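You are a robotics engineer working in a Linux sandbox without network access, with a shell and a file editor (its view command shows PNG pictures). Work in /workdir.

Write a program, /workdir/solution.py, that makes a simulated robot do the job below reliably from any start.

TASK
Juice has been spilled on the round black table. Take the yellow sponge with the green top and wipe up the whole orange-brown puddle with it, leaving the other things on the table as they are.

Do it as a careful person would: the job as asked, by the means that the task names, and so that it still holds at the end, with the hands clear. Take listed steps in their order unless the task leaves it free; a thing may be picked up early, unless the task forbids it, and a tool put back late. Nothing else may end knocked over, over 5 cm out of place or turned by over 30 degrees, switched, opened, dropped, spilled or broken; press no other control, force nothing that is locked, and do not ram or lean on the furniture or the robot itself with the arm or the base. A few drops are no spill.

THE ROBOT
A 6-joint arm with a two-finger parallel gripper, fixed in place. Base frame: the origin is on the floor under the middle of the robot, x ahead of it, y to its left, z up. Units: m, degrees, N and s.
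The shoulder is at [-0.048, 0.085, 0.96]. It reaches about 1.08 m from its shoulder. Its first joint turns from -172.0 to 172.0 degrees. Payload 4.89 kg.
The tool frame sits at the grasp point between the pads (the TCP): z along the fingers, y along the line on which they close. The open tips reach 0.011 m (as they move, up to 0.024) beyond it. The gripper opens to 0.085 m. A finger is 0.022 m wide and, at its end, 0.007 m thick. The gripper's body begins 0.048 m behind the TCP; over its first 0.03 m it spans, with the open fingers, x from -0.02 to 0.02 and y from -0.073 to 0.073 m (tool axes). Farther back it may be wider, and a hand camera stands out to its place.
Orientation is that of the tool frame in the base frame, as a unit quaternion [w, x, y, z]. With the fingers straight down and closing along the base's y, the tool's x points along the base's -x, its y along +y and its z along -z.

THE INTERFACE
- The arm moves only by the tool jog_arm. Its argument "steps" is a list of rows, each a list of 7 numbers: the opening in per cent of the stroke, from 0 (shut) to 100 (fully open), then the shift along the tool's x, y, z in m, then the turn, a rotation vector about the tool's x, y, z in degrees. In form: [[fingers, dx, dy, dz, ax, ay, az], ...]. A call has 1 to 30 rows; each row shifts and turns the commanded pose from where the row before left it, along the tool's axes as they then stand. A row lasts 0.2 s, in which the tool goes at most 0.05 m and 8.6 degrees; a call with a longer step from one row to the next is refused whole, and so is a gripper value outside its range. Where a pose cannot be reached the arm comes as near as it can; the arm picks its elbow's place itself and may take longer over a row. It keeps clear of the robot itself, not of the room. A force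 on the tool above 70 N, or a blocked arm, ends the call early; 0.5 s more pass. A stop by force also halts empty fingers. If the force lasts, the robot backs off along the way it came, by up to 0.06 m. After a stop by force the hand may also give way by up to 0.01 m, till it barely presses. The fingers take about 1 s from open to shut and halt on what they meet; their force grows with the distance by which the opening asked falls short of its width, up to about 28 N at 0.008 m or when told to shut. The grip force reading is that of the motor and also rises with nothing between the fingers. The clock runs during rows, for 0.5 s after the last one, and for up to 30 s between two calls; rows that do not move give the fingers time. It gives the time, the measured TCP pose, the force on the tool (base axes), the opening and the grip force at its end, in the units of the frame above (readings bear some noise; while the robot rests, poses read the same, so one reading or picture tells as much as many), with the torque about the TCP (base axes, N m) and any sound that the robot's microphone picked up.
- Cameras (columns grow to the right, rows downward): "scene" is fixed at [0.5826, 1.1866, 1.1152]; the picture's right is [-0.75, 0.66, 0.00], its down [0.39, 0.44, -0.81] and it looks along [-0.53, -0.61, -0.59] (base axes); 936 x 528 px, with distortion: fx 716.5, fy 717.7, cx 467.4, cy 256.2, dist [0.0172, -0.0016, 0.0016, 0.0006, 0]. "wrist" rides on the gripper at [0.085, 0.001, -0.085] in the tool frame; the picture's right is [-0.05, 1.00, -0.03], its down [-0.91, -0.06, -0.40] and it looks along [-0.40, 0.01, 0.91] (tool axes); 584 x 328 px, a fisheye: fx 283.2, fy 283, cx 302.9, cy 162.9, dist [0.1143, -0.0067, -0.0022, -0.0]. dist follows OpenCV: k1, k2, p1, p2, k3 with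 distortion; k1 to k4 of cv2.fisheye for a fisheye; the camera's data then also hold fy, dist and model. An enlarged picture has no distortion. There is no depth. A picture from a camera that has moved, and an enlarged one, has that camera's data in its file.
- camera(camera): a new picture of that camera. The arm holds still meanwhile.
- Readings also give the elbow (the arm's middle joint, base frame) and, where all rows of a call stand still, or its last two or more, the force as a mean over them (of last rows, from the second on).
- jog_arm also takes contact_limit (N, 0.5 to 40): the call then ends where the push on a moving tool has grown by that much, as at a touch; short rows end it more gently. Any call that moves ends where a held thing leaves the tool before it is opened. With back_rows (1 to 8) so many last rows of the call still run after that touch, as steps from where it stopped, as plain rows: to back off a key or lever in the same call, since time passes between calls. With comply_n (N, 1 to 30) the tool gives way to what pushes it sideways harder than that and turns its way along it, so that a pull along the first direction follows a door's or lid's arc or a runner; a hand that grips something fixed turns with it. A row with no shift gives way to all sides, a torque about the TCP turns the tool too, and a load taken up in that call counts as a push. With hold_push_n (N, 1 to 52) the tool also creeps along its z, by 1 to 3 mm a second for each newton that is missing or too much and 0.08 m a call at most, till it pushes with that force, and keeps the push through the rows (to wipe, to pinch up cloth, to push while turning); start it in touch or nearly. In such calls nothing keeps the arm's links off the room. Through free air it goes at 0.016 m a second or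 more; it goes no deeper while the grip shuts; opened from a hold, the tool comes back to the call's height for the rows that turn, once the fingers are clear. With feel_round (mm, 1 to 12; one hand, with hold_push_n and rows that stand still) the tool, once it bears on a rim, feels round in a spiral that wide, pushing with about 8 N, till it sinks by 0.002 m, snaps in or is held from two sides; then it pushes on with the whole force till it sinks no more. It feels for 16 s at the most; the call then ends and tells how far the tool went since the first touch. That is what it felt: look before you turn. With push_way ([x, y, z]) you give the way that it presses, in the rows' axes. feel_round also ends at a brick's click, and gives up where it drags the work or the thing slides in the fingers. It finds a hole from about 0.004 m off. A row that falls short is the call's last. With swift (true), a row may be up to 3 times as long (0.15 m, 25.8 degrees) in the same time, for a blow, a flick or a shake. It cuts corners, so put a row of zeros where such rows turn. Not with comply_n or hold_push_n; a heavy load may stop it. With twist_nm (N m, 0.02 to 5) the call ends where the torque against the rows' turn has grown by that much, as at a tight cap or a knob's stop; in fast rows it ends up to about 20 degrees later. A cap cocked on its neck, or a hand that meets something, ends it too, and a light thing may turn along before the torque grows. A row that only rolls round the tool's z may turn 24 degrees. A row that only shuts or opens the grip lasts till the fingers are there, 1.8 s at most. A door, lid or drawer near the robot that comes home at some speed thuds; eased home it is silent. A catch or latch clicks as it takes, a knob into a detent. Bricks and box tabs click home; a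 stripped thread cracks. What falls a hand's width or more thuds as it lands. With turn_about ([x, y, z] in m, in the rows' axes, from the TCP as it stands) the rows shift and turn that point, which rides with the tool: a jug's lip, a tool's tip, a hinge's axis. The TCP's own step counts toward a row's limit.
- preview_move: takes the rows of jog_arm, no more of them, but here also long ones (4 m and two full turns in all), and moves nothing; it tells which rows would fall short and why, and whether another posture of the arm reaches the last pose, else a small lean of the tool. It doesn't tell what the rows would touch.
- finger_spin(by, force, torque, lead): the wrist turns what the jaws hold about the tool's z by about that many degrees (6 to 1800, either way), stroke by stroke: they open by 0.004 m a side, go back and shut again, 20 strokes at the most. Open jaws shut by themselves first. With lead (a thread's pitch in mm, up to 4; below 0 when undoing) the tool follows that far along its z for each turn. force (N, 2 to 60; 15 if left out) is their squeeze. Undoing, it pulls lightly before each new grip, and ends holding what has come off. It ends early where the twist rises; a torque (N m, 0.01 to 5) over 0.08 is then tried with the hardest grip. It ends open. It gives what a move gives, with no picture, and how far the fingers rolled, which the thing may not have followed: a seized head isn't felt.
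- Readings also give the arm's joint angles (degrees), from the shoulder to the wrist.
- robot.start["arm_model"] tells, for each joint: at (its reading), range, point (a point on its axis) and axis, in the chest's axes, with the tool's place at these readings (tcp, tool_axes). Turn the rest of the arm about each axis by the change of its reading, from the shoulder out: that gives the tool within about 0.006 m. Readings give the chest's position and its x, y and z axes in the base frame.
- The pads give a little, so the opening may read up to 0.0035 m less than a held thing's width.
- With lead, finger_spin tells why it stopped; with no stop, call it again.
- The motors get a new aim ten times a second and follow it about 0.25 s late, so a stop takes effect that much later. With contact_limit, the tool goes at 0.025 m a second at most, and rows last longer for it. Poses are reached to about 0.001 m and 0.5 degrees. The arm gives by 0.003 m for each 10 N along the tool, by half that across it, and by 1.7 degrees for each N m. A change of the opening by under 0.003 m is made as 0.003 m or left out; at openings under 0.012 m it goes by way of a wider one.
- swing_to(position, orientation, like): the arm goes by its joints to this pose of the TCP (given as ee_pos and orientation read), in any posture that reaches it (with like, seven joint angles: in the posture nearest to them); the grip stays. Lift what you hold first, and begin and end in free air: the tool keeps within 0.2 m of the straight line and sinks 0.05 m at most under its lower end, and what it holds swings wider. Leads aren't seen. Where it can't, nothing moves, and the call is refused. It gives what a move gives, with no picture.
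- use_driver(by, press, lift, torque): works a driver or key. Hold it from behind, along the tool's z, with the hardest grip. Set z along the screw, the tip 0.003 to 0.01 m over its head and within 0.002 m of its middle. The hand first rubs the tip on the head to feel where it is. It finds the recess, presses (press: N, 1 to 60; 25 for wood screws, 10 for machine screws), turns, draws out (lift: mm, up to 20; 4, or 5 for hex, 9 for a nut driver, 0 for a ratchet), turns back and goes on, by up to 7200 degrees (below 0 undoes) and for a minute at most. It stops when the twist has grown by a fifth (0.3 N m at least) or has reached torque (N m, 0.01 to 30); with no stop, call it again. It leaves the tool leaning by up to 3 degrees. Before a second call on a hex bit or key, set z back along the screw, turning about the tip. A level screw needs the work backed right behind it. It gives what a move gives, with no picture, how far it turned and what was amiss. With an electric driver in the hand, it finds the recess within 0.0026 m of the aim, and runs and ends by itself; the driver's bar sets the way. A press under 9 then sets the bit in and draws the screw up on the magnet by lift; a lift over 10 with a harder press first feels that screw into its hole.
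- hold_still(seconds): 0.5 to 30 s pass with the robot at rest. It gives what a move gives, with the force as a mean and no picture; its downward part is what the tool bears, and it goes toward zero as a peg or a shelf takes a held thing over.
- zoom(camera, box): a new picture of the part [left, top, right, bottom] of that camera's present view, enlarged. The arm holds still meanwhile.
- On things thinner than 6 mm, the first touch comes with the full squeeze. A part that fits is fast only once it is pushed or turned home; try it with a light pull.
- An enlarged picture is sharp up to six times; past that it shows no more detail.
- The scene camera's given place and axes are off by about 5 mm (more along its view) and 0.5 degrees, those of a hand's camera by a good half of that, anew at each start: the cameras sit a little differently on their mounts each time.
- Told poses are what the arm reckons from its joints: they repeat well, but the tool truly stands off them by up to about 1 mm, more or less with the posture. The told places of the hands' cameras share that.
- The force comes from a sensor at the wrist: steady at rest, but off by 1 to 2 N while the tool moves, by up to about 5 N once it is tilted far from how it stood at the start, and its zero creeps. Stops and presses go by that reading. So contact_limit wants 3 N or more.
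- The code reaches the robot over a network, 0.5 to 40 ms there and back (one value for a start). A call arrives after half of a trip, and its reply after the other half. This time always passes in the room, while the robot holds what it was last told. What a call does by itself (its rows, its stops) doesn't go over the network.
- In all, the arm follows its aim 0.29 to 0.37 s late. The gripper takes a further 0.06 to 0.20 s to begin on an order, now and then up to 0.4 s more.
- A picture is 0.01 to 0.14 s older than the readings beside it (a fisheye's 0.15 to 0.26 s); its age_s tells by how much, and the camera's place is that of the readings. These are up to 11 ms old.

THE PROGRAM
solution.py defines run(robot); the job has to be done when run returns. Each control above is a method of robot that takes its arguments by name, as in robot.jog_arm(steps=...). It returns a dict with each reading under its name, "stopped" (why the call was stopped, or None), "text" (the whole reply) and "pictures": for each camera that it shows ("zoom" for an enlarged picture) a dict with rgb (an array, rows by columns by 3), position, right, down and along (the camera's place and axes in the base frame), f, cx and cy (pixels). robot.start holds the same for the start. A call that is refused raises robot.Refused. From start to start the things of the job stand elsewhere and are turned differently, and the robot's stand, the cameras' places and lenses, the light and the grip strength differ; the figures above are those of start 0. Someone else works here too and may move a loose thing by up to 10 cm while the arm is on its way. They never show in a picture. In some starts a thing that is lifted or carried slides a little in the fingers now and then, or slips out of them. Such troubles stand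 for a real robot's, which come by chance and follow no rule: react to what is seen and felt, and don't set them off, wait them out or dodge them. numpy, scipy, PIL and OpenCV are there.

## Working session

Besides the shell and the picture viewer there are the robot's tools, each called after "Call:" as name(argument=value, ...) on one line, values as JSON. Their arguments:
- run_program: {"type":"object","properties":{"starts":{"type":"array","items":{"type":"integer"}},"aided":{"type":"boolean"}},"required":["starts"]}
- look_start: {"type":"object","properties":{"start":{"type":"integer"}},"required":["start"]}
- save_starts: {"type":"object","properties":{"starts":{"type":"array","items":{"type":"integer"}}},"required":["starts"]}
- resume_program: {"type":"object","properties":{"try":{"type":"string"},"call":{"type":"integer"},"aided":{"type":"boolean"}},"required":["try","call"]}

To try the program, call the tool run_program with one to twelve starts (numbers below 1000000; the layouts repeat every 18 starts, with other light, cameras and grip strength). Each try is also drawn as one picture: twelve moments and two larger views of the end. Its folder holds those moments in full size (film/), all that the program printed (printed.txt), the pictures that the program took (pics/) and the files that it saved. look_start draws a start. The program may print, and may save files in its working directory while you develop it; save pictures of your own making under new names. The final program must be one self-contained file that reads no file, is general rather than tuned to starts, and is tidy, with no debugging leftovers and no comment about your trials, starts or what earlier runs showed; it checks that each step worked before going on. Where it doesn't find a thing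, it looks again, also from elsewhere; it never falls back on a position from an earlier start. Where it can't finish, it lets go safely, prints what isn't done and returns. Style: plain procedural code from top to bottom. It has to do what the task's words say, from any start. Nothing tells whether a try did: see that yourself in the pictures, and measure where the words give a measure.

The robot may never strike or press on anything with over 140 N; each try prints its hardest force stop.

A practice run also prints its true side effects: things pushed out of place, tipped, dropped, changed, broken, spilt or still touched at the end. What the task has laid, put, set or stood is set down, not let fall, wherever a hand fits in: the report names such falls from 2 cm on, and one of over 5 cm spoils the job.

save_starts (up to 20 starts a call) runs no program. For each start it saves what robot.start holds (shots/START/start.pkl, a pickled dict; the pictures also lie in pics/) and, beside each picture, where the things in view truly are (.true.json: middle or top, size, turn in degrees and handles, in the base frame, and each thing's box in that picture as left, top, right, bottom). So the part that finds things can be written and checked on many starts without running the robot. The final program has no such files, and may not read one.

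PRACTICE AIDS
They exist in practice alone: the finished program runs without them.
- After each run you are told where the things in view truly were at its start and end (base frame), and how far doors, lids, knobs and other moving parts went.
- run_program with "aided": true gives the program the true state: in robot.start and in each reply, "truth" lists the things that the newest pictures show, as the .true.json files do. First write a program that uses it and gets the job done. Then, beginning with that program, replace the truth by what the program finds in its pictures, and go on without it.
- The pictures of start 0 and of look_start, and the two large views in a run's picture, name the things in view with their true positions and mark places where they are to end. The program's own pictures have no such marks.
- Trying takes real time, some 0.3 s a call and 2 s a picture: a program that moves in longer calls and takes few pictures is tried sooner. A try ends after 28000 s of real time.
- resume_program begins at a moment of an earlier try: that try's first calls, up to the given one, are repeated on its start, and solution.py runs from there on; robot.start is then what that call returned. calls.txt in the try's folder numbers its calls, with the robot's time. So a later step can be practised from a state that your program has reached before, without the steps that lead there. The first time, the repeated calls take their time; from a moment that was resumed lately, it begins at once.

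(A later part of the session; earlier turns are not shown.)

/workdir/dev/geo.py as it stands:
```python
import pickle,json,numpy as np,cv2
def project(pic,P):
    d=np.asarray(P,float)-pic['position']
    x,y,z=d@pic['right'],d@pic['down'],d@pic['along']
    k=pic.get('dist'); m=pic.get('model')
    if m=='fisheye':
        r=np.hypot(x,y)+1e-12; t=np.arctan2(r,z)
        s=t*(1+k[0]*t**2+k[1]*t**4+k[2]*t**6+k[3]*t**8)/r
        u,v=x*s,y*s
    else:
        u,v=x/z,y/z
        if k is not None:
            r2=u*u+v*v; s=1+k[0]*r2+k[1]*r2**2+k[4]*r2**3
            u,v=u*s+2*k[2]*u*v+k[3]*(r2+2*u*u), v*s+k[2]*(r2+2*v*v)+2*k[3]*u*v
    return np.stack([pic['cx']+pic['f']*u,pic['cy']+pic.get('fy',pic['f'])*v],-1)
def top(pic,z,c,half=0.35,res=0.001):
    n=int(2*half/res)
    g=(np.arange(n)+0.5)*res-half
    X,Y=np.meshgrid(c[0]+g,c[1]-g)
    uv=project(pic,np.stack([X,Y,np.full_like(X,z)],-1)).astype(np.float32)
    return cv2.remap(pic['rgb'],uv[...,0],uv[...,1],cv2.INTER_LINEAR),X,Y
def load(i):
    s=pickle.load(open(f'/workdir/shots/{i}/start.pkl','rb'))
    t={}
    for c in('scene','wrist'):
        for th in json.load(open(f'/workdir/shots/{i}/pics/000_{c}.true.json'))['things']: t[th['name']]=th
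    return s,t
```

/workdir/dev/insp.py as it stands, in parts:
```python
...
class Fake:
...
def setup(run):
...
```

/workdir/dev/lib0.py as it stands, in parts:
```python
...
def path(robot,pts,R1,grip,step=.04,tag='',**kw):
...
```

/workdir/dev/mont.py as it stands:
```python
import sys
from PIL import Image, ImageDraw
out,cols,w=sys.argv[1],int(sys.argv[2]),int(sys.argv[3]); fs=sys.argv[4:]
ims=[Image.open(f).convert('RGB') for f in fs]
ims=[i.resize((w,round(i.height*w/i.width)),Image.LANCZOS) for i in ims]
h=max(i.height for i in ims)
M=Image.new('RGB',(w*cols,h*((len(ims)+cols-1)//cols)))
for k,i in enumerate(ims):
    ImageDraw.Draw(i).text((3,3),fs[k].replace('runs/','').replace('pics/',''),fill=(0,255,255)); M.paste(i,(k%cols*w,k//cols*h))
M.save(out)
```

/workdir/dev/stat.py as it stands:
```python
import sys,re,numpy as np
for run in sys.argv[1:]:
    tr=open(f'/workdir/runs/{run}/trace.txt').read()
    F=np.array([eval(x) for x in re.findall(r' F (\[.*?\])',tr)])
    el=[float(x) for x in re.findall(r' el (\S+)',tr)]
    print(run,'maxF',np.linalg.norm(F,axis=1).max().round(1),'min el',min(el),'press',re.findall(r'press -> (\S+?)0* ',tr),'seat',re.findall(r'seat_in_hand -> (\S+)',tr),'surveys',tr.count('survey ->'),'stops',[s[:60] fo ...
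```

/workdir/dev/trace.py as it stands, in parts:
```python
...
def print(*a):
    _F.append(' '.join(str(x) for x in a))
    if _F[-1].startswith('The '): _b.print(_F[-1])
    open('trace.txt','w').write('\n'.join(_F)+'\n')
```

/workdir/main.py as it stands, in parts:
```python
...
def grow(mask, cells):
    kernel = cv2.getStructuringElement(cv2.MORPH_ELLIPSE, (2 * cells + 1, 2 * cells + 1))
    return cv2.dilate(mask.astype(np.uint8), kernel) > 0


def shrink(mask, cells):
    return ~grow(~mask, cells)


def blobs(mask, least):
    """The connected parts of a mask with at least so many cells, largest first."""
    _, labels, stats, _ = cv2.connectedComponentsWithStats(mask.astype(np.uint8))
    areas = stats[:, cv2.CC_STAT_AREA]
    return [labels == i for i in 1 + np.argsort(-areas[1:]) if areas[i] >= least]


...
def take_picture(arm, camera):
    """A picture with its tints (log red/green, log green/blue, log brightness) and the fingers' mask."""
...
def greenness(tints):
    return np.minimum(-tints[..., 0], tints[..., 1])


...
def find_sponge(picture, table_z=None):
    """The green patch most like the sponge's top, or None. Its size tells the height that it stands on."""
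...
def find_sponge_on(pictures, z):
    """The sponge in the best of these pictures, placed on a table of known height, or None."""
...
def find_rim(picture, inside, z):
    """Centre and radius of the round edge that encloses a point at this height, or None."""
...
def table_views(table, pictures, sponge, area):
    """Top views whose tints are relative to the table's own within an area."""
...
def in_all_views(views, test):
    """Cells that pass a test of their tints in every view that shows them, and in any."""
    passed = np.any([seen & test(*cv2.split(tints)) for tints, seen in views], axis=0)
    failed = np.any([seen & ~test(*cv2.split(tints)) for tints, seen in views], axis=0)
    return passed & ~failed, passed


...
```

```bash
cd /workdir && python3 dev/stat.py $(ls runs | grep 012); for s in 3 5 9 1; do echo == $s; grep -v "jog" runs/012_start$s/trace.txt | cut -c1-250 | grep -E "survey|plan_strokes|DROP|juice_left"; done; for s in 10 16; do echo == $s; cut -c1-200 runs/012_start$s/trace.txt | sed -n 15,36p; done; ls runs/012_start3/film; python3 dev/mont.py pics/z.png 4 480 $(for r in $(ls runs | grep 012); do ls runs/$r/pics/*wrist.png | tail -1; done)
```

```text
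012_start0 maxF 6.6 min el 35.4 press ['5.', '2.4'] seat ['0.0580', '0.0600', '0.0600'] surveys 2 stops [] dz [-0.0007] ["['carry', 1, 0.6]"]
012_start1 maxF 8.2 min el 33.9 press ['5.2', '2.4'] seat ['0.0570', '0.0570', '0.0570'] surveys 2 stops [] dz [-0.0035] ["['carry', 1, 1.0]"]
012_start10 maxF 7.1 min el 56.0 press ['5.3', '3.3'] seat ['0.0550', '0.0550'] surveys 1 stops ['the force on the tool changed by as much as was asked; the c', 'the force on the tool changed by as much as was asked; the c'] dz [-0.0047] ["['late', 0, 0.025, 0]"]
012_start12 maxF 7.7 min el 52.3 press ['6.1', '3.1'] seat ['None', '0.0560', '0.0540'] surveys 2 stops [] dz [-0.0002] ["['late', -0.06, 0.0, 0]"]
012_start16 maxF 7.1 min el 29.1 press ['5.1', '2.4'] seat ['None', '0.0640', '0.0620'] surveys 2 stops ['the force on the tool changed by as much as was asked; the c'] dz [0.0052] ["['late', -0.03, -0.045, 25]"]
012_start17 maxF 6.7 min el 59.2 press ['4.8', '3.'] seat ['0.0570', '0.0570'] surveys 1 stops [] dz [-0.0012] ["['blind']"]
012_start3 maxF 8.1 min el 44.9 press ['5.2', '5.1', '3.1'] seat ['0.0610', '0.0610', '0.0600'] surveys 2 stops [] dz [0.005] ["['stroke', 1, 0.45]"]
012_start5 maxF 6.7 min el 49.3 press ['6.3', '5.1', '3.2'] seat ['0.0580', '0.0590', '0.0580'] surveys 2 stops [] dz [-0.0043] ["['stroke', 2, 0.6]"]
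012_start6 maxF 7.6 min el 54.4 press ['5.4', '2.5'] seat ['0.0620', '0.0610', '0.0610'] surveys 2 stops [] dz [0.0039] ["['carry', 2, 0.3]"]
012_start7 maxF 8.4 min el 35.1 press ['5.5', '2.5'] seat ['0.0530', '0.0520'] surveys 2 stops [] dz [-0.0038] ["['survey', -0.06, -0.07, 30]"]
012_start8 maxF 6.7 min el 56.5 press ['5.7', '2.9'] seat ['0.0610', '0.0600'] surveys 2 stops [] dz [0.0021] ["['survey', 0.03, 0.02, -20]"]
012_start9 maxF 7.4 min el 32.0 press ['5.', '5.9', '3.'] seat ['0.0560', '0.0560', '0.0550'] surveys 3 stops [] dz [-0.0049] ["['stroke', 1, 1.0]"]
== 3
survey -> {xy:[0.3828 0.8525], line:38.2589, z:0.5426, misfit:0.0109} {centre:[0.1774 0.7638], radius:0.2890, z:0.5406, seen_z:0.5426, juice:<(420, 420) sum 1542>, tall:<(420, 420) sum 1684>, things:<(420, 420) sum 3014>}
plan_strokes -> (78.6567, [[[0.2952 0.8397]  [0.1611 0.8666]] [[0.3023 0.8752]  [0.1682 0.9021]]]) 
DROP
survey -> {xy:[0.2383 0.8504], line:77.8785, z:0.5426, misfit:0.0657} {centre:[0.1774 0.7636], radius:0.2887, z:0.5476, seen_z:0.5426, juice:<(420, 420) sum 313>, tall:<(420, 420) sum 1805>, things:<(420, 420) sum 3132>}
plan_strokes -> (78.8651, [[[0.2953 0.8398]  [0.1523 0.868 ]] [[0.3049 0.8886]  [0.1619 0.9168]]]) 
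juice_left -> <(420, 420) sum 0> 
== 5
survey -> {xy:[0.292  0.8507], line:82.2602, z:0.5566, misfit:0.0504} {centre:[0.1159 0.774 ], radius:0.2858, z:0.5526, seen_z:0.5566, juice:<(420, 420) sum 1523>, tall:<(420, 420) sum 1543>, things:<(420, 420) sum 2874>}
plan_strokes -> (83.5909, [[[0.2221 0.8607]  [0.0876 0.8758]] [[0.2261 0.8966]  [0.0916 0.9117]]]) 
DROP
survey -> {xy:[0.1691 0.8876], line:82.9376, z:0.5563, misfit:0.0645} {centre:[0.1154 0.7739], radius:0.2862, z:0.5523, seen_z:0.5563, juice:<(420, 420) sum 0>, tall:<(420, 420) sum 1583>, things:<(420, 420) sum 2918>}
plan_strokes -> (83.5909, [[[0.2221 0.8607]  [0.0876 0.8758]] [[0.2261 0.8966]  [0.0916 0.9117]]]) 
juice_left -> <(420, 420) sum 0> 
== 9
survey -> {xy:[0.284  0.7936], line:31.6803, z:0.5465, misfit:0.0094} {centre:[0.0923 0.8025], radius:0.2889, z:0.5365, seen_z:0.5465, juice:<(420, 420) sum 1537>, tall:<(420, 420) sum 1489>, things:<(420, 420) sum 3078>}
plan_strokes -> (85.0406, [[[0.2026 0.8914]  [0.0692 0.9029]] [[0.2058 0.9285]  [0.0724 0.94  ]]]) 
DROP
survey -> {xy:[0.0666 0.9006], line:85.6088, z:0.5476, misfit:0.0468} {centre:[0.0921 0.8018], radius:0.2882, z:0.5416, seen_z:0.5476, juice:<(420, 420) sum 133>, tall:<(420, 420) sum 1736>, things:<(420, 420) sum 3072>}
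plan_strokes -> (85.0763, [[[0.2026 0.8914]  [0.0692 0.9029]] [[0.2068 0.9406]  [0.0734 0.9521]]]) 
survey -> {xy:[0.2821 0.7966], line:31.8326, z:0.5466, misfit:0.0019} {centre:[0.0921 0.8025], radius:0.2892, z:0.5416, seen_z:0.5466, juice:<(420, 420) sum 6>, tall:<(420, 420) sum 1713>, things:<(420, 420) sum 3060>}
juice_left -> <(420, 420) sum 0> 
== 1
survey -> {xy:[0.2145 0.9365], line:70.8776, z:0.5531, misfit:0.1017} {centre:[0.0429 0.7766], radius:0.2880, z:0.5411, seen_z:0.5531, juice:<(420, 420) sum 1480>, tall:<(420, 420) sum 2413>, things:<(420, 420) sum 3786>}
plan_strokes -> (88.2389, [[[0.1515 0.8692]  [0.019  0.8732]] [[0.1527 0.9082]  [0.0202 0.9122]]]) 
DROP
survey -> {xy:[0.1532 0.8671], line:88.7417, z:0.5536, misfit:0.0340} {centre:[0.043  0.7771], radius:0.2878, z:0.5496, seen_z:0.5536, juice:<(420, 420) sum 1165>, tall:<(420, 420) sum 2298>, things:<(420, 420) sum 3667>}
plan_strokes -> (88.2397, [[[0.1515 0.8692]  [0.019  0.8732]] [[0.1527 0.9082]  [0.0202 0.9122]]]) 
juice_left -> <(420, 420) sum 0> 
== 10
   jog 22.5 [0.4109, 0.7494, 0.6207] F [0.4, -0.1, 0.3] T [-0.04, 0.04, 0.07] w 0.0852 g 0.0 el 74.8  
close_in -> {xy:[0.4071 0.746 ], line:67.8056, z:0.5490, misfit:0.0428} 
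plan_grasp -> ([0.3839 0.7552], 67.8056) 
   jog 24.2 [0.3839, 0.7556, 0.606] F [0.8, 0.2, 0.5] T [-0.06, 0.09, 0.1] w 0.0852 g 0.1 el 75.2  
   jog 26.4 [0.3845, 0.7544, 0.5825] F [1.1, 1.0, 2.2] T [-0.14, -0.02, 0.09] w 0.0852 g 0.8 el 73.9 stopped in row 9: the force on the tool changed by as much as was asked; the commanded pose now lie
   jog 27.9 [0.3843, 0.7543, 0.6053] F [1.3, 0.2, -0.6] T [-0.03, 0.16, 0.12] w 0.0852 g 0.0 el 75.3  
   jog 29.1 [0.3916, 0.7529, 0.6052] F [1.0, 0.3, -0.2] T [-0.06, 0.13, 0.09] w 0.0852 g 0.2 el 75.0  
   jog 31.4 [0.3915, 0.7518, 0.5825] F [1.6, 0.6, 1.6] T [-0.17, 0.07, 0.09] w 0.0852 g 0.1 el 73.7 stopped in row 9: the force on the tool changed by as much as was asked; the commanded pose now lies
   jog 32.9 [0.3914, 0.7516, 0.6053] F [0.3, 0.8, 0.0] T [-0.12, 0.05, 0.07] w 0.0852 g 0.0 el 75.2  
   jog 34.1 [0.3992, 0.7494, 0.6052] F [0.8, 0.9, 0.3] T [-0.17, 0.15, 0.07] w 0.0852 g 0.2 el 75.0  
   jog 36.8 [0.3987, 0.7489, 0.576] F [0.8, 1.1, 0.6] T [-0.21, 0.1, 0.08] w 0.0852 g 0.0 el 73.2  
   jog 38.6 [0.3989, 0.7492, 0.5777] F [0.7, -0.1, 4.1] T [-0.17, 0.11, 0.09] w 0.048 g 6.7 el 73.4  
   jog 40.3 [0.3991, 0.7492, 0.5956] F [1.3, 0.4, -0.3] T [-0.07, 0.16, 0.08] w 0.0477 g 5.0 el 74.5  
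seat_in_hand -> 0.0550 
pick_up -> 0.0550 
plan_strokes -> (74.1305, [[[0.3551 0.7943]  [0.2217 0.8322]] [[0.3665 0.8343]  [0.2331 0.8722]]]) 
   jog 41.6 [0.3988, 0.7492, 0.5975] F [1.0, 0.8, 0.0] T [-0.13, 0.14, 0.07] w 0.0477 g 4.7 el 74.6  
   jog 43.7 [0.3555, 0.7946, 0.5984] F [1.2, 0.6, 0.0] T [-0.12, 0.16, 0.11] w 0.0477 g 5.2 el 68.6  
carry -> True 
   jog 45.5 [0.3554, 0.7946, 0.583] F [1.4, 0.6, 0.0] T [-0.08, 0.2, 0.14] w 0.0477 g 5.0 el 67.6  
   jog 47.0 [0.356, 0.7948, 0.579] F [1.2, 0.5, 2.6] T [-0.13, 0.17, 0.14] w 0.048 g 5.7 el 67.2  
   jog 48.2 [0.3554, 0.7949, 0.5769] F [1.6, 0.7, 5.3] T [-0.17, 0.19, 0.14] w 0.048 g 6.7 el 67.1  
== 16
   jog 23.1 [0.2757, 0.7778, 0.6159] F [-0.1, 0.3, 0.6] T [-0.05, -0.02, 0.02] w 0.0851 g 0.0 el 62.9  
close_in -> {xy:[0.2736 0.7802], line:-23.0619, z:0.5337, misfit:0.0273} 
plan_grasp -> ([0.3187 0.81  ], 181.9381) 
   jog 25.1 [0.318, 0.8099, 0.6008] F [-0.7, 0.1, -0.1] T [-0.03, -0.1, 0.03] w 0.0851 g 0.1 el 31.9  
   jog 27.5 [0.32, 0.8099, 0.5751] F [-0.6, 0.4, 1.9] T [-0.18, -0.11, 0.06] w 0.0851 g 0.4 el 29.1 stopped in row 10: the force on the tool changed by as much as was asked; the commanded pose now lie
   jog 29.0 [0.32, 0.8099, 0.6] F [-1.0, 0.7, -0.1] T [-0.11, -0.12, 0.03] w 0.0851 g 0.1 el 31.6  
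   jog 30.2 [0.3187, 0.8024, 0.601] F [-0.7, 0.3, 0.3] T [-0.05, -0.11, 0.0] w 0.0851 g 0.0 el 35.2  
   jog 32.9 [0.3196, 0.8013, 0.573] F [0.0, 0.5, 2.5] T [-0.21, -0.08, 0.08] w 0.0851 g 0.1 el 33.2  
   jog 34.8 [0.3206, 0.8007, 0.5741] F [1.1, -2.6, 5.5] T [-0.25, -0.02, 0.1] w 0.0471 g 2.7 el 32.7  
   jog 36.4 [0.3189, 0.8009, 0.5907] F [-0.5, 0.6, 0.1] T [-0.14, -0.04, 0.03] w 0.0465 g 0.3 el 34.8  
seat_in_hand -> None 
pick_up -> None 
   jog 38.3 [0.3189, 0.8009, 0.5907] F [-0.5, 0.8, -0.3] T [-0.11, -0.03, 0.05] w 0.0851 g 0.1 el 34.8  
   jog 41.0 [0.3189, 0.8011, 0.7409] F [-0.5, 0.6, -0.3] T [-0.1, -0.03, 0.02] w 0.0851 g 0.1 el 38.9  
let_go -> None 
   jog 44.6 [0.2055, 0.6787, 0.9413] F [-0.4, -0.1, 0.0] T [0.0, -0.03, -0.01] w 0.0851 g 0.0 el 90.4  
   jog 47.4 [-0.0356, 0.6888, 0.9409] F [-0.1, -0.1, 0.1] T [0.0, -0.01, 0.0] w 0.0851 g 0.0 el 89.8  
survey -> {xy:[0.2696 0.7932], line:-21.1245, z:0.5351, misfit:0.0353} {centre:[0.0894 0.7966], radius:0.2871, z:0.5411, seen_z:0.5351, juice:<(420, 420) sum 1336>, tall:<(420, 420) sum 1571>, things:
plan_grasp -> ([0.2696 0.7932], 158.8755) 
   jog 51.1 [0.2974, 0.7826, 0.6604] F [-1.1, 0.0, 0.6] T [-0.03, -0.15, -0.03] w 0.0851 g 0.0 el 59.8  
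   jog 52.9 [0.2691, 0.794, 0.6161] F [-0.5, 0.0, 0.7] T [-0.04, -0.08, -0.01] w 0.0851 g 0.0 el 58.1  
close_in -> {xy:[0.2675 0.7957], line:-21.2135, z:0.5338, misfit:0.0256} 
00_0s.png
01_6s.png
02_26s.png
03_37s.png
04_50s.png
05_60s.png
06_81s.png
07_93s.png
08_106s.png
09_118s.png
10_145s.png
11_157s.png
```

View /workdir/pics/z.png

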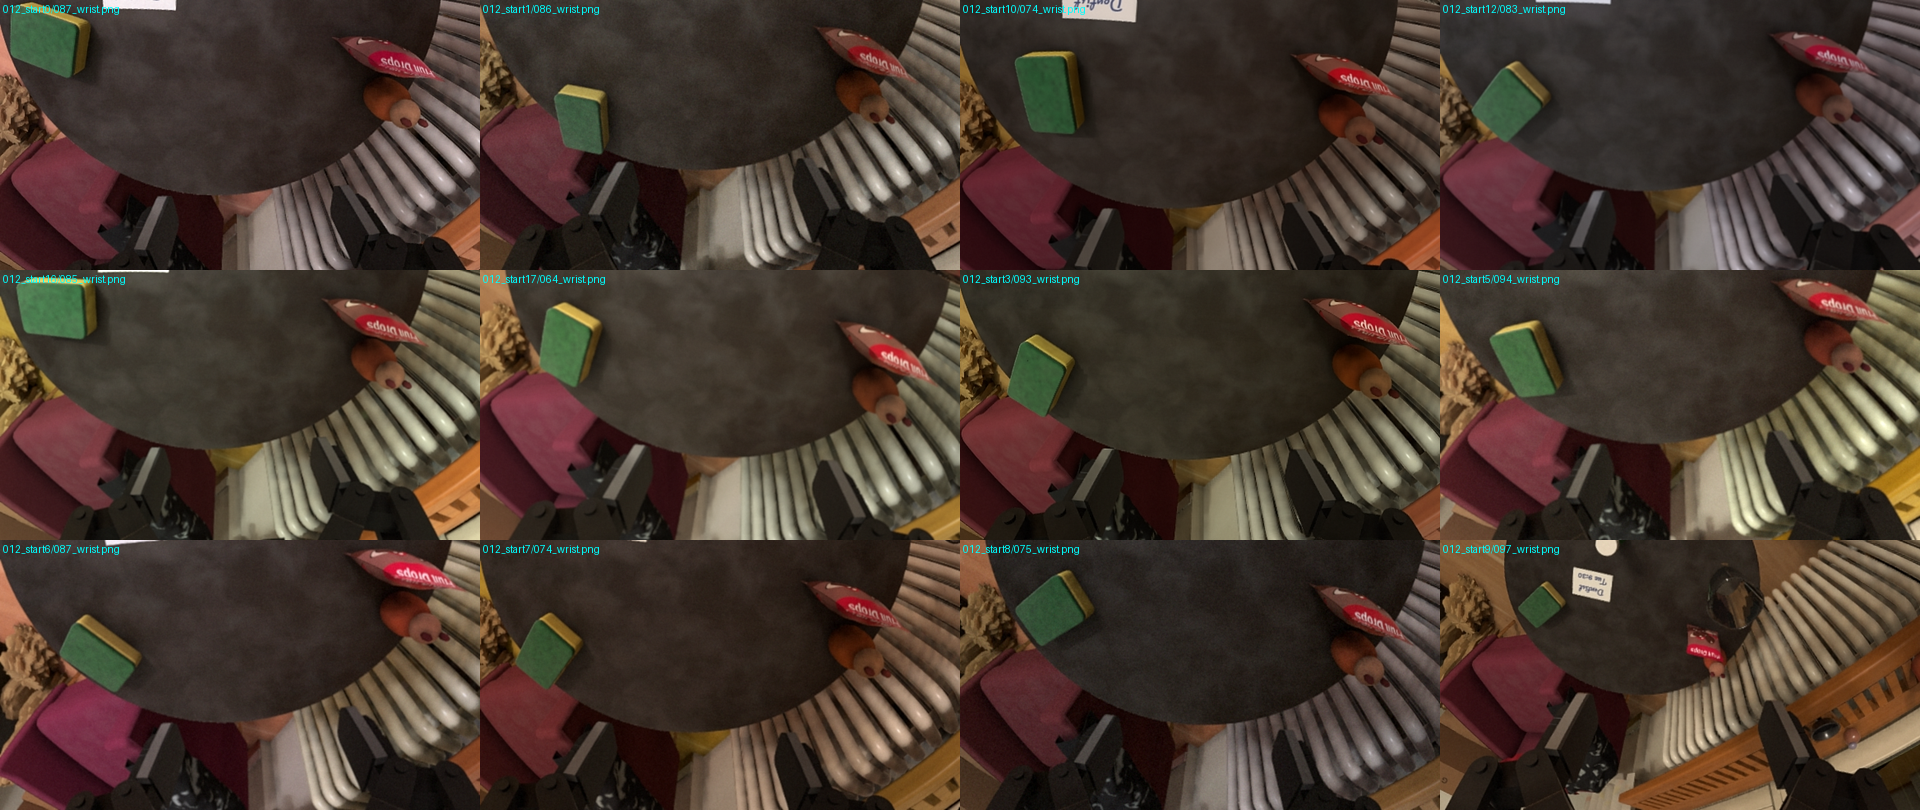

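```bash
cd /workdir && cat > dev/marg.py <<'E'
import sys,os; sys.path.insert(0,'/workdir/dev')
from insp import *
from scipy import ndimage
seen=set()
for run in sys.argv[1:]:
    n=run.split('start')[1]
    if n in seen or run=='012_start17': continue
    seen.add(n)
    P,T,spill,ins=setup(run)
    sp=M.find_sponge_on(P[1:3],T['seen_z'])
    views=M.table_views(T,P[1:3],sp,True)
    sh,an=M.in_all_views(views,M.like_juice)
    o=[]
    for m in M.blobs(sh,6):
        m=ndimage.binary_fill_holes(m); o.append((int(m.sum()),round(float(an[M.grow(m,5)&~M.grow(m,3)].mean()),2),'P' if (m&spill).any() else ''))
    t=np.min([np.median(v[0][M.shrink(spill,3)],0) for v in views],0)
    print(run,'tint',t.round(2),o[:3],'misfit',[(lambda s:s and round(float(s['misfit']),2))(M.find_sponge(p,None if i==0 else T['seen_z'])) for i,p in enumerate(P[:5])])
E
python3 dev/marg.py $(ls runs | grep -E "^(009|011|012)")
```

```text
009_start1 tint [0.18 0.48 0.5 ] [(1479, 0.0, 'P'), (867, 0.54, ''), (449, 0.41, '')] misfit [0.11, 0.08, 0.17, 0.02, 0.03]
009_start11 tint [0.17 0.53 0.45] [(1437, 0.0, 'P'), (431, 0.48, ''), (259, 0.49, '')] misfit [0.01, 0.05, 0.07, 0.03, 0.04]
009_start13 tint [0.31 0.22 0.52] [(1411, 0.0, 'P'), (183, 0.54, '')] misfit [0.0, 0.05, 0.1, 0.03, 0.04]
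009_start14 tint [0.24 0.69 0.4 ] [(1636, 0.0, 'P'), (455, 0.45, ''), (195, 0.85, '')] misfit [0.04, 0.07, 0.12, 0.03, 0.04]
009_start15 tint [0.29 0.38 0.7 ] [(1628, 0.0, 'P'), (229, 0.48, ''), (7, 0.8, '')] misfit [0.03, 0.14, 0.16]
009_start16 tint [0.15 0.36 0.66] [(1362, 0.0, 'P'), (181, 0.56, ''), (149, 0.35, '')] misfit [0.04, 0.03, 0.07, 0.02, 0.03]
009_start2 tint [0.24 0.42 0.58] [(1563, 0.0, 'P'), (141, 0.57, ''), (21, 0.65, '')] misfit [0.02, 0.01, 0.06, 0.03, 0.04]
009_start3 tint [0.25 0.45 0.53] [(1542, 0.0, 'P'), (328, 0.48, ''), (32, 0.41, '')] misfit [0.03, 0.01, 0.11, 0.0, 0.02]
009_start4 tint [0.28 0.73 0.49] [(1719, 0.0, 'P'), (390, 0.49, ''), (247, 0.45, '')] misfit [0.0, 0.11, 0.17, 0.03, 0.04]
009_start5 tint [0.18 0.49 0.53] [(1510, 0.0, 'P'), (329, 0.4, ''), (166, 0.54, '')] misfit [0.0, 0.03, 0.1, 0.03, 0.04]
009_start7 tint [0.3  0.18 0.54] [(1378, 0.0, 'P'), (284, 0.4, ''), (106, 0.43, '')] misfit [0.03, 0.04, 0.08, 0.0, 0.01]
009_start9 tint [0.21 0.48 0.53] [(1530, 0.0, 'P'), (162, 0.58, ''), (135, 0.74, '')] misfit [0.0, 0.01, 0.01, 0.03, 0.04]
011_start20 tint [0.28 0.6  0.48] [(1632, 0.0, 'P'), (524, 0.72, ''), (384, 0.45, '')] misfit [0.03, 0.03, 0.06, 0.01, 0.02]
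011_start22 tint [0.28 0.59 0.45] [(1638, 0.0, 'P'), (440, 0.41, ''), (359, 0.43, '')] misfit [0.0, 0.06, 0.14, 0.03, 0.03]
011_start24 tint [0.27 0.38 0.53] [(1595, 0.0, 'P'), (338, 0.45, ''), (88, 0.28, '')] misfit [0.01, 0.04, 0.12, 0.03, 0.04]
011_start26 tint [0.35 0.59 0.41] [(1742, 0.0, 'P'), (355, 0.87, ''), (346, 0.46, '')] misfit [0.01, 0.04, 0.08, 0.02, 0.02]
011_start27 tint [0.29 0.2  0.64] [(1448, 0.0, 'P'), (197, 0.52, '')] misfit [0.02, 0.01, 0.03, 0.01, 0.03]
011_start28 tint [0.29 0.46 0.55] [(1623, 0.0, 'P'), (288, 0.41, ''), (10, 0.49, '')] misfit [0.03, 0.07, 0.06, 0.03, 0.04]
011_start30 tint [0.21 0.52 0.43] [(1546, 0.0, 'P'), (356, 0.45, ''), (46, 0.3, '')] misfit [0.03, 0.03, 0.06, 0.01, 0.03]
011_start32 tint [0.36 0.4  0.52] [(1603, 0.0, 'P'), (632, 0.41, ''), (454, 0.31, '')] misfit [0.0, 0.01, 0.05, 0.03, 0.03]
011_start33 tint [0.38 0.35 0.59] [(1630, 0.0, 'P'), (404, 0.47, ''), (209, 0.54, '')] misfit [0.05, 0.14, 0.2, 0.03, 0.01]
011_start35 tint [0.28 0.42 0.59] [(1616, 0.0, 'P'), (766, 0.49, ''), (539, 0.5, '')] misfit [0.02, 0.04, 0.12, 0.02, 0.02]
011_start38 tint [0.26 0.81 0.37] [(1681, 0.0, 'P'), (406, 0.33, ''), (104, 0.28, '')] misfit [0.01, 0.01, 0.04, 0.03, 0.04]
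011_start51 tint [0.33 0.36 0.59] [(1571, 0.0, 'P'), (995, 0.43, ''), (326, 0.57, '')] misfit [0.1, 0.14, 0.15, 0.02, 0.01]
012_start0 tint [0.24 0.24 0.65] [(1379, 0.0, 'P'), (206, 0.54, ''), (17, 0.79, '')] misfit [0.04, 0.02, 0.03, 0.04, 0.05]
012_start10 tint [0.29 0.45 0.52] [(1656, 0.0, 'P'), (675, 0.44, ''), (383, 0.38, '')] misfit [0.0, 0.06, 0.06, 0.03, 0.04]
012_start12 tint [0.26 0.58 0.54] [(1678, 0.0, 'P'), (388, 0.84, ''), (272, 0.55, '')] misfit [0.0, 0.04, 0.09, 0.03, 0.02]
012_start6 tint [0.28 0.28 0.58] [(1472, 0.0, 'P'), (160, 0.57, ''), (7, 0.34, '')] misfit [0.01, 0.04, 0.12, 0.03, 0.03]
012_start8 tint [0.28 0.41 0.67] [(1591, 0.0, 'P'), (446, 0.49, ''), (193, 0.39, '')] misfit [0.0, 0.08, 0.11, 0.0, 0.06]
```

Call:
save_starts(starts=[200,201,202,203,204,205,206,207,208,209,210,211,212,213,214,215,216,217,218,219])

```text
shots/200: start.pkl, pics/000_scene.true.json, pics/000_wrist.true.json
shots/201: start.pkl, pics/000_scene.true.json, pics/000_wrist.true.json
shots/202: start.pkl, pics/000_scene.true.json, pics/000_wrist.true.json
shots/203: start.pkl, pics/000_scene.true.json, pics/000_wrist.true.json
shots/204: start.pkl, pics/000_scene.true.json, pics/000_wrist.true.json
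shots/205: start.pkl, pics/000_scene.true.json, pics/000_wrist.true.json
shots/206: start.pkl, pics/000_scene.true.json, pics/000_wrist.true.json
shots/207: start.pkl, pics/000_scene.true.json, pics/000_wrist.true.json
shots/208: start.pkl, pics/000_scene.true.json, pics/000_wrist.true.json
shots/209: start.pkl, pics/000_scene.true.json, pics/000_wrist.true.json
shots/210: start.pkl, pics/000_scene.true.json, pics/000_wrist.true.json
shots/211: start.pkl, pics/000_scene.true.json, pics/000_wrist.true.json
shots/212: start.pkl, pics/000_scene.true.json, pics/000_wrist.true.json
shots/213: start.pkl, pics/000_scene.true.json, pics/000_wrist.true.json
shots/214: start.pkl, pics/000_scene.true.json, pics/000_wrist.true.json
shots/215: start.pkl, pics/000_scene.true.json, pics/000_wrist.true.json
shots/216: start.pkl, pics/000_scene.true.json, pics/000_wrist.true.json
shots/217: start.pkl, pics/000_scene.true.json, pics/000_wrist.true.json
shots/218: start.pkl, pics/000_scene.true.json, pics/000_wrist.true.json
shots/219: start.pkl, pics/000_scene.true.json, pics/000_wrist.true.json
```

Call:
save_starts(starts=[220,221,222,223,224,225,226,227,228,229,230,231,232,233,234,235,236,237,238,239])

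```text
shots/220: start.pkl, pics/000_scene.true.json, pics/000_wrist.true.json
shots/221: start.pkl, pics/000_scene.true.json, pics/000_wrist.true.json
shots/222: start.pkl, pics/000_scene.true.json, pics/000_wrist.true.json
shots/223: start.pkl, pics/000_scene.true.json, pics/000_wrist.true.json
shots/224: start.pkl, pics/000_scene.true.json, pics/000_wrist.true.json
shots/225: start.pkl, pics/000_scene.true.json, pics/000_wrist.true.json
shots/226: start.pkl, pics/000_scene.true.json, pics/000_wrist.true.json
shots/227: start.pkl, pics/000_scene.true.json, pics/000_wrist.true.json
shots/228: start.pkl, pics/000_scene.true.json, pics/000_wrist.true.json
shots/229: start.pkl, pics/000_scene.true.json, pics/000_wrist.true.json
shots/230: start.pkl, pics/000_scene.true.json, pics/000_wrist.true.json
shots/231: start.pkl, pics/000_scene.true.json, pics/000_wrist.true.json
shots/232: start.pkl, pics/000_scene.true.json, pics/000_wrist.true.json
shots/233: start.pkl, pics/000_scene.true.json, pics/000_wrist.true.json
shots/234: start.pkl, pics/000_scene.true.json, pics/000_wrist.true.json
shots/235: start.pkl, pics/000_scene.true.json, pics/000_wrist.true.json
shots/236: start.pkl, pics/000_scene.true.json, pics/000_wrist.true.json
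shots/237: start.pkl, pics/000_scene.true.json, pics/000_wrist.true.json
shots/238: start.pkl, pics/000_scene.true.json, pics/000_wrist.true.json
shots/239: start.pkl, pics/000_scene.true.json, pics/000_wrist.true.json
```

Call:
save_starts(starts=[240,241,242,243,244,245,246,247,248,249,250,251,252,253,254,255,256,257,258,259])

```text
shots/240: start.pkl, pics/000_scene.true.json, pics/000_wrist.true.json
shots/241: start.pkl, pics/000_scene.true.json, pics/000_wrist.true.json
shots/242: start.pkl, pics/000_scene.true.json, pics/000_wrist.true.json
shots/243: start.pkl, pics/000_scene.true.json, pics/000_wrist.true.json
shots/244: start.pkl, pics/000_scene.true.json, pics/000_wrist.true.json
shots/245: start.pkl, pics/000_scene.true.json, pics/000_wrist.true.json
shots/246: start.pkl, pics/000_scene.true.json, pics/000_wrist.true.json
shots/247: start.pkl, pics/000_scene.true.json, pics/000_wrist.true.json
shots/248: start.pkl, pics/000_scene.true.json, pics/000_wrist.true.json
shots/249: start.pkl, pics/000_scene.true.json, pics/000_wrist.true.json
shots/250: start.pkl, pics/000_scene.true.json, pics/000_wrist.true.json
shots/251: start.pkl, pics/000_scene.true.json, pics/000_wrist.true.json
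shots/252: start.pkl, pics/000_scene.true.json, pics/000_wrist.true.json
shots/253: start.pkl, pics/000_scene.true.json, pics/000_wrist.true.json
shots/254: start.pkl, pics/000_scene.true.json, pics/000_wrist.true.json
shots/255: start.pkl, pics/000_scene.true.json, pics/000_wrist.true.json
shots/256: start.pkl, pics/000_scene.true.json, pics/000_wrist.true.json
shots/257: start.pkl, pics/000_scene.true.json, pics/000_wrist.true.json
shots/258: start.pkl, pics/000_scene.true.json, pics/000_wrist.true.json
shots/259: start.pkl, pics/000_scene.true.json, pics/000_wrist.true.json
```

Call:
save_starts(starts=[260,261,262,263,264,265,266,267,268,269,270,271,272,273,274,275,276,277,278,279])

```text
shots/260: start.pkl, pics/000_scene.true.json, pics/000_wrist.true.json
shots/261: start.pkl, pics/000_scene.true.json, pics/000_wrist.true.json
shots/262: start.pkl, pics/000_scene.true.json, pics/000_wrist.true.json
shots/263: start.pkl, pics/000_scene.true.json, pics/000_wrist.true.json
shots/264: start.pkl, pics/000_scene.true.json, pics/000_wrist.true.json
shots/265: start.pkl, pics/000_scene.true.json, pics/000_wrist.true.json
shots/266: start.pkl, pics/000_scene.true.json, pics/000_wrist.true.json
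shots/267: start.pkl, pics/000_scene.true.json, pics/000_wrist.true.json
shots/268: start.pkl, pics/000_scene.true.json, pics/000_wrist.true.json
shots/269: start.pkl, pics/000_scene.true.json, pics/000_wrist.true.json
shots/270: start.pkl, pics/000_scene.true.json, pics/000_wrist.true.json
shots/271: start.pkl, pics/000_scene.true.json, pics/000_wrist.true.json
shots/272: start.pkl, pics/000_scene.true.json, pics/000_wrist.true.json
shots/273: start.pkl, pics/000_scene.true.json, pics/000_wrist.true.json
shots/274: start.pkl, pics/000_scene.true.json, pics/000_wrist.true.json
shots/275: start.pkl, pics/000_scene.true.json, pics/000_wrist.true.json
shots/276: start.pkl, pics/000_scene.true.json, pics/000_wrist.true.json
shots/277: start.pkl, pics/000_scene.true.json, pics/000_wrist.true.json
shots/278: start.pkl, pics/000_scene.true.json, pics/000_wrist.true.json
shots/279: start.pkl, pics/000_scene.true.json, pics/000_wrist.true.json
```

Call:
save_starts(starts=[280,281,282,283,284,285,286,287,288,289,290,291,292,293,294,295,296,297,298,299])

```text
shots/280: start.pkl, pics/000_scene.true.json, pics/000_wrist.true.json
shots/281: start.pkl, pics/000_scene.true.json, pics/000_wrist.true.json
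shots/282: start.pkl, pics/000_scene.true.json, pics/000_wrist.true.json
shots/283: start.pkl, pics/000_scene.true.json, pics/000_wrist.true.json
shots/284: start.pkl, pics/000_scene.true.json, pics/000_wrist.true.json
shots/285: start.pkl, pics/000_scene.true.json, pics/000_wrist.true.json
shots/286: start.pkl, pics/000_scene.true.json, pics/000_wrist.true.json
shots/287: start.pkl, pics/000_scene.true.json, pics/000_wrist.true.json
shots/288: start.pkl, pics/000_scene.true.json, pics/000_wrist.true.json
shots/289: start.pkl, pics/000_scene.true.json, pics/000_wrist.true.json
shots/290: start.pkl, pics/000_scene.true.json, pics/000_wrist.true.json
shots/291: start.pkl, pics/000_scene.true.json, pics/000_wrist.true.json
shots/292: start.pkl, pics/000_scene.true.json, pics/000_wrist.true.json
shots/293: start.pkl, pics/000_scene.true.json, pics/000_wrist.true.json
shots/294: start.pkl, pics/000_scene.true.json, pics/000_wrist.true.json
shots/295: start.pkl, pics/000_scene.true.json, pics/000_wrist.true.json
shots/296: start.pkl, pics/000_scene.true.json, pics/000_wrist.true.json
shots/297: start.pkl, pics/000_scene.true.json, pics/000_wrist.true.json
shots/298: start.pkl, pics/000_scene.true.json, pics/000_wrist.true.json
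shots/299: start.pkl, pics/000_scene.true.json, pics/000_wrist.true.json
```

```bash
cd /workdir && cat > dev/scene.py <<'E'
import sys,os; sys.path.insert(0,'/workdir/dev')
from insp import *
import geo
from multiprocessing import Pool
def one(i):
    s,t=geo.load(i)
    p=M.take_picture({'robot':Fake(s['pictures']['scene']),'now':s},'scene')
    sp=M.find_sponge(p); rim=sp and M.find_rim(p,sp['xy'],sp['z'])
    c=np.array(t['sponge']['centre'])
    return i,c,sp and np.r_[sp['xy']-c[:2],sp['z']+.016-c[2],sp['misfit']],rim,s['ee_pos']
if __name__=='__main__':
    R=Pool(4).map(one,sorted(int(x) for x in os.listdir('shots')))
    np.set_printoptions(precision=3,suppress=True)
    print('failed',[r[0] for r in R if not r[3]])
    ok=[r for r in R if r[3]]
    E=np.array([r[2] for r in ok]); print(len(R),E.min(0),E.max(0))
    for l in range(18):
        A=np.array([np.r_[r[3][0],r[3][1]] for r in ok if r[0]%18==l]); C=np.array([r[1] for r in ok if r[0]%18==l])
        print(l,np.median(A,0),'dev',abs(A-np.median(A,0)).max(0),'sponge spread',np.ptp(C,axis=0))
E
nproc; python3 dev/scene.py
```

```text
2
failed []
138 [-0.075 -0.084 -0.122  0.   ] [0.053 0.021 0.029 0.208]
0 [0.097 0.821 0.289] dev [0.023 0.018 0.013] sponge spread [0.    0.    0.016]
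1 [0.035 0.786 0.293] dev [0.025 0.009 0.009] sponge spread [0.    0.    0.014]
2 [0.241 0.706 0.289] dev [0.03  0.009 0.012] sponge spread [0.001 0.    0.017]
3 [0.177 0.764 0.292] dev [0.034 0.011 0.013] sponge spread [0.    0.    0.019]
4 [0.267 0.777 0.287] dev [0.014 0.023 0.008] sponge spread [0.    0.    0.012]
5 [0.109 0.773 0.296] dev [0.045 0.015 0.008] sponge spread [0.    0.    0.016]
6 [0.258 0.722 0.291] dev [0.037 0.026 0.013] sponge spread [0.    0.    0.018]
7 [0.178 0.784 0.297] dev [0.036 0.019 0.008] sponge spread [0.    0.001 0.015]
8 [0.182 0.724 0.284] dev [0.03  0.008 0.011] sponge spread [0.    0.    0.017]
9 [0.1   0.81  0.289] dev [0.025 0.032 0.012] sponge spread [0.    0.    0.015]
10 [0.227 0.734 0.292] dev [0.017 0.019 0.009] sponge spread [0.    0.001 0.017]
11 [0.144 0.741 0.292] dev [0.027 0.013 0.013] sponge spread [0.    0.    0.008]
12 [0.2   0.75  0.291] dev [0.007 0.012 0.003] sponge spread [0.001 0.    0.016]
13 [0.264 0.755 0.295] dev [0.026 0.024 0.01 ] sponge spread [0.    0.    0.018]
14 [0.088 0.794 0.285] dev [0.026 0.013 0.006] sponge spread [0.    0.    0.018]
15 [0.063 0.812 0.289] dev [0.018 0.013 0.007] sponge spread [0.   0.   0.01]
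16 [0.079 0.799 0.299] dev [0.026 0.026 0.012] sponge spread [0.    0.    0.018]
17 [0.132 0.766 0.292] dev [0.074 0.029 0.04 ] sponge spread [0.001 0.    0.016]
```

```bash
cd /workdir && cat > dev/scene2.py <<'E'
import sys,os; sys.path.insert(0,'/workdir/dev')
from insp import *
import geo
R=[]
for i in sorted(int(x) for x in os.listdir('shots')):
    s,t=geo.load(i)
    p=M.take_picture({'robot':Fake(s['pictures']['scene']),'now':s},'scene')
    sp=M.find_sponge(p); c=np.array(t['sponge']['centre'])
    R.append((sp['z']+.016-c[2],sp['misfit'],i,p,c))
R.sort(key=lambda r:-abs(r[0]))
print([(round(r[0],3),round(float(r[1]),2),r[2]) for r in R[:20]])
rows=[]
for dz,mf,i,p,c in R[:6]:
    u,v=M.project(p,c).astype(int); row=[]
    g=M.greenness(p['tints'])
    ims=[p['rgb'],cv2.applyColorMap(np.clip(g*600,0,255).astype(np.uint8),cv2.COLORMAP_JET)[...,::-1]]
    for l in(0.02,.07,.13,.2,.28):
        m=M.grow(M.shrink(g>l,2),2); im=p['rgb'].copy(); im[m&~M.shrink(m,1)]=(255,0,255); ims.append(im)
    rows.append(np.hstack([np.pad(im,((100,100),(100,100),(0,0)))[v+35:v+165,u+20:u+180] for im in ims]))
Image.fromarray(cv2.resize(np.vstack(rows),None,fx=1.5,fy=1.5)).save('pics/z.png')
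E
python3 dev/scene2.py
```

```text
[(np.float64(-0.122), 0.1, 251), (np.float64(-0.039), 0.06, 279), (np.float64(-0.034), 0.02, 237), (np.float64(-0.033), 0.05, 31), (np.float64(-0.033), 0.05, 204), (np.float64(-0.032), 0.03, 21), (np.float64(-0.031), 0.0, 34), (np.float64(-0.03), 0.03, 221), (np.float64(-0.03), 0.07, 298), (np.float64(0.029), 0.0, 206), (np.float64(0.029), 0.05, 238), (np.float64(-0.029), 0.02, 229), (np.float64(0.028), 0.0, 227), (np.float64(-0.028), 0.02, 18), (np.float64(0.027), 0.0, 234), (np.float64(-0.026), 0.01, 232), (np.float64(0.026), 0.06, 272), (np.float64(-0.025), 0.02, 243), (np.float64(0.025), 0.01, 26), (np.float64(-0.025), 0.01, 6)]
```

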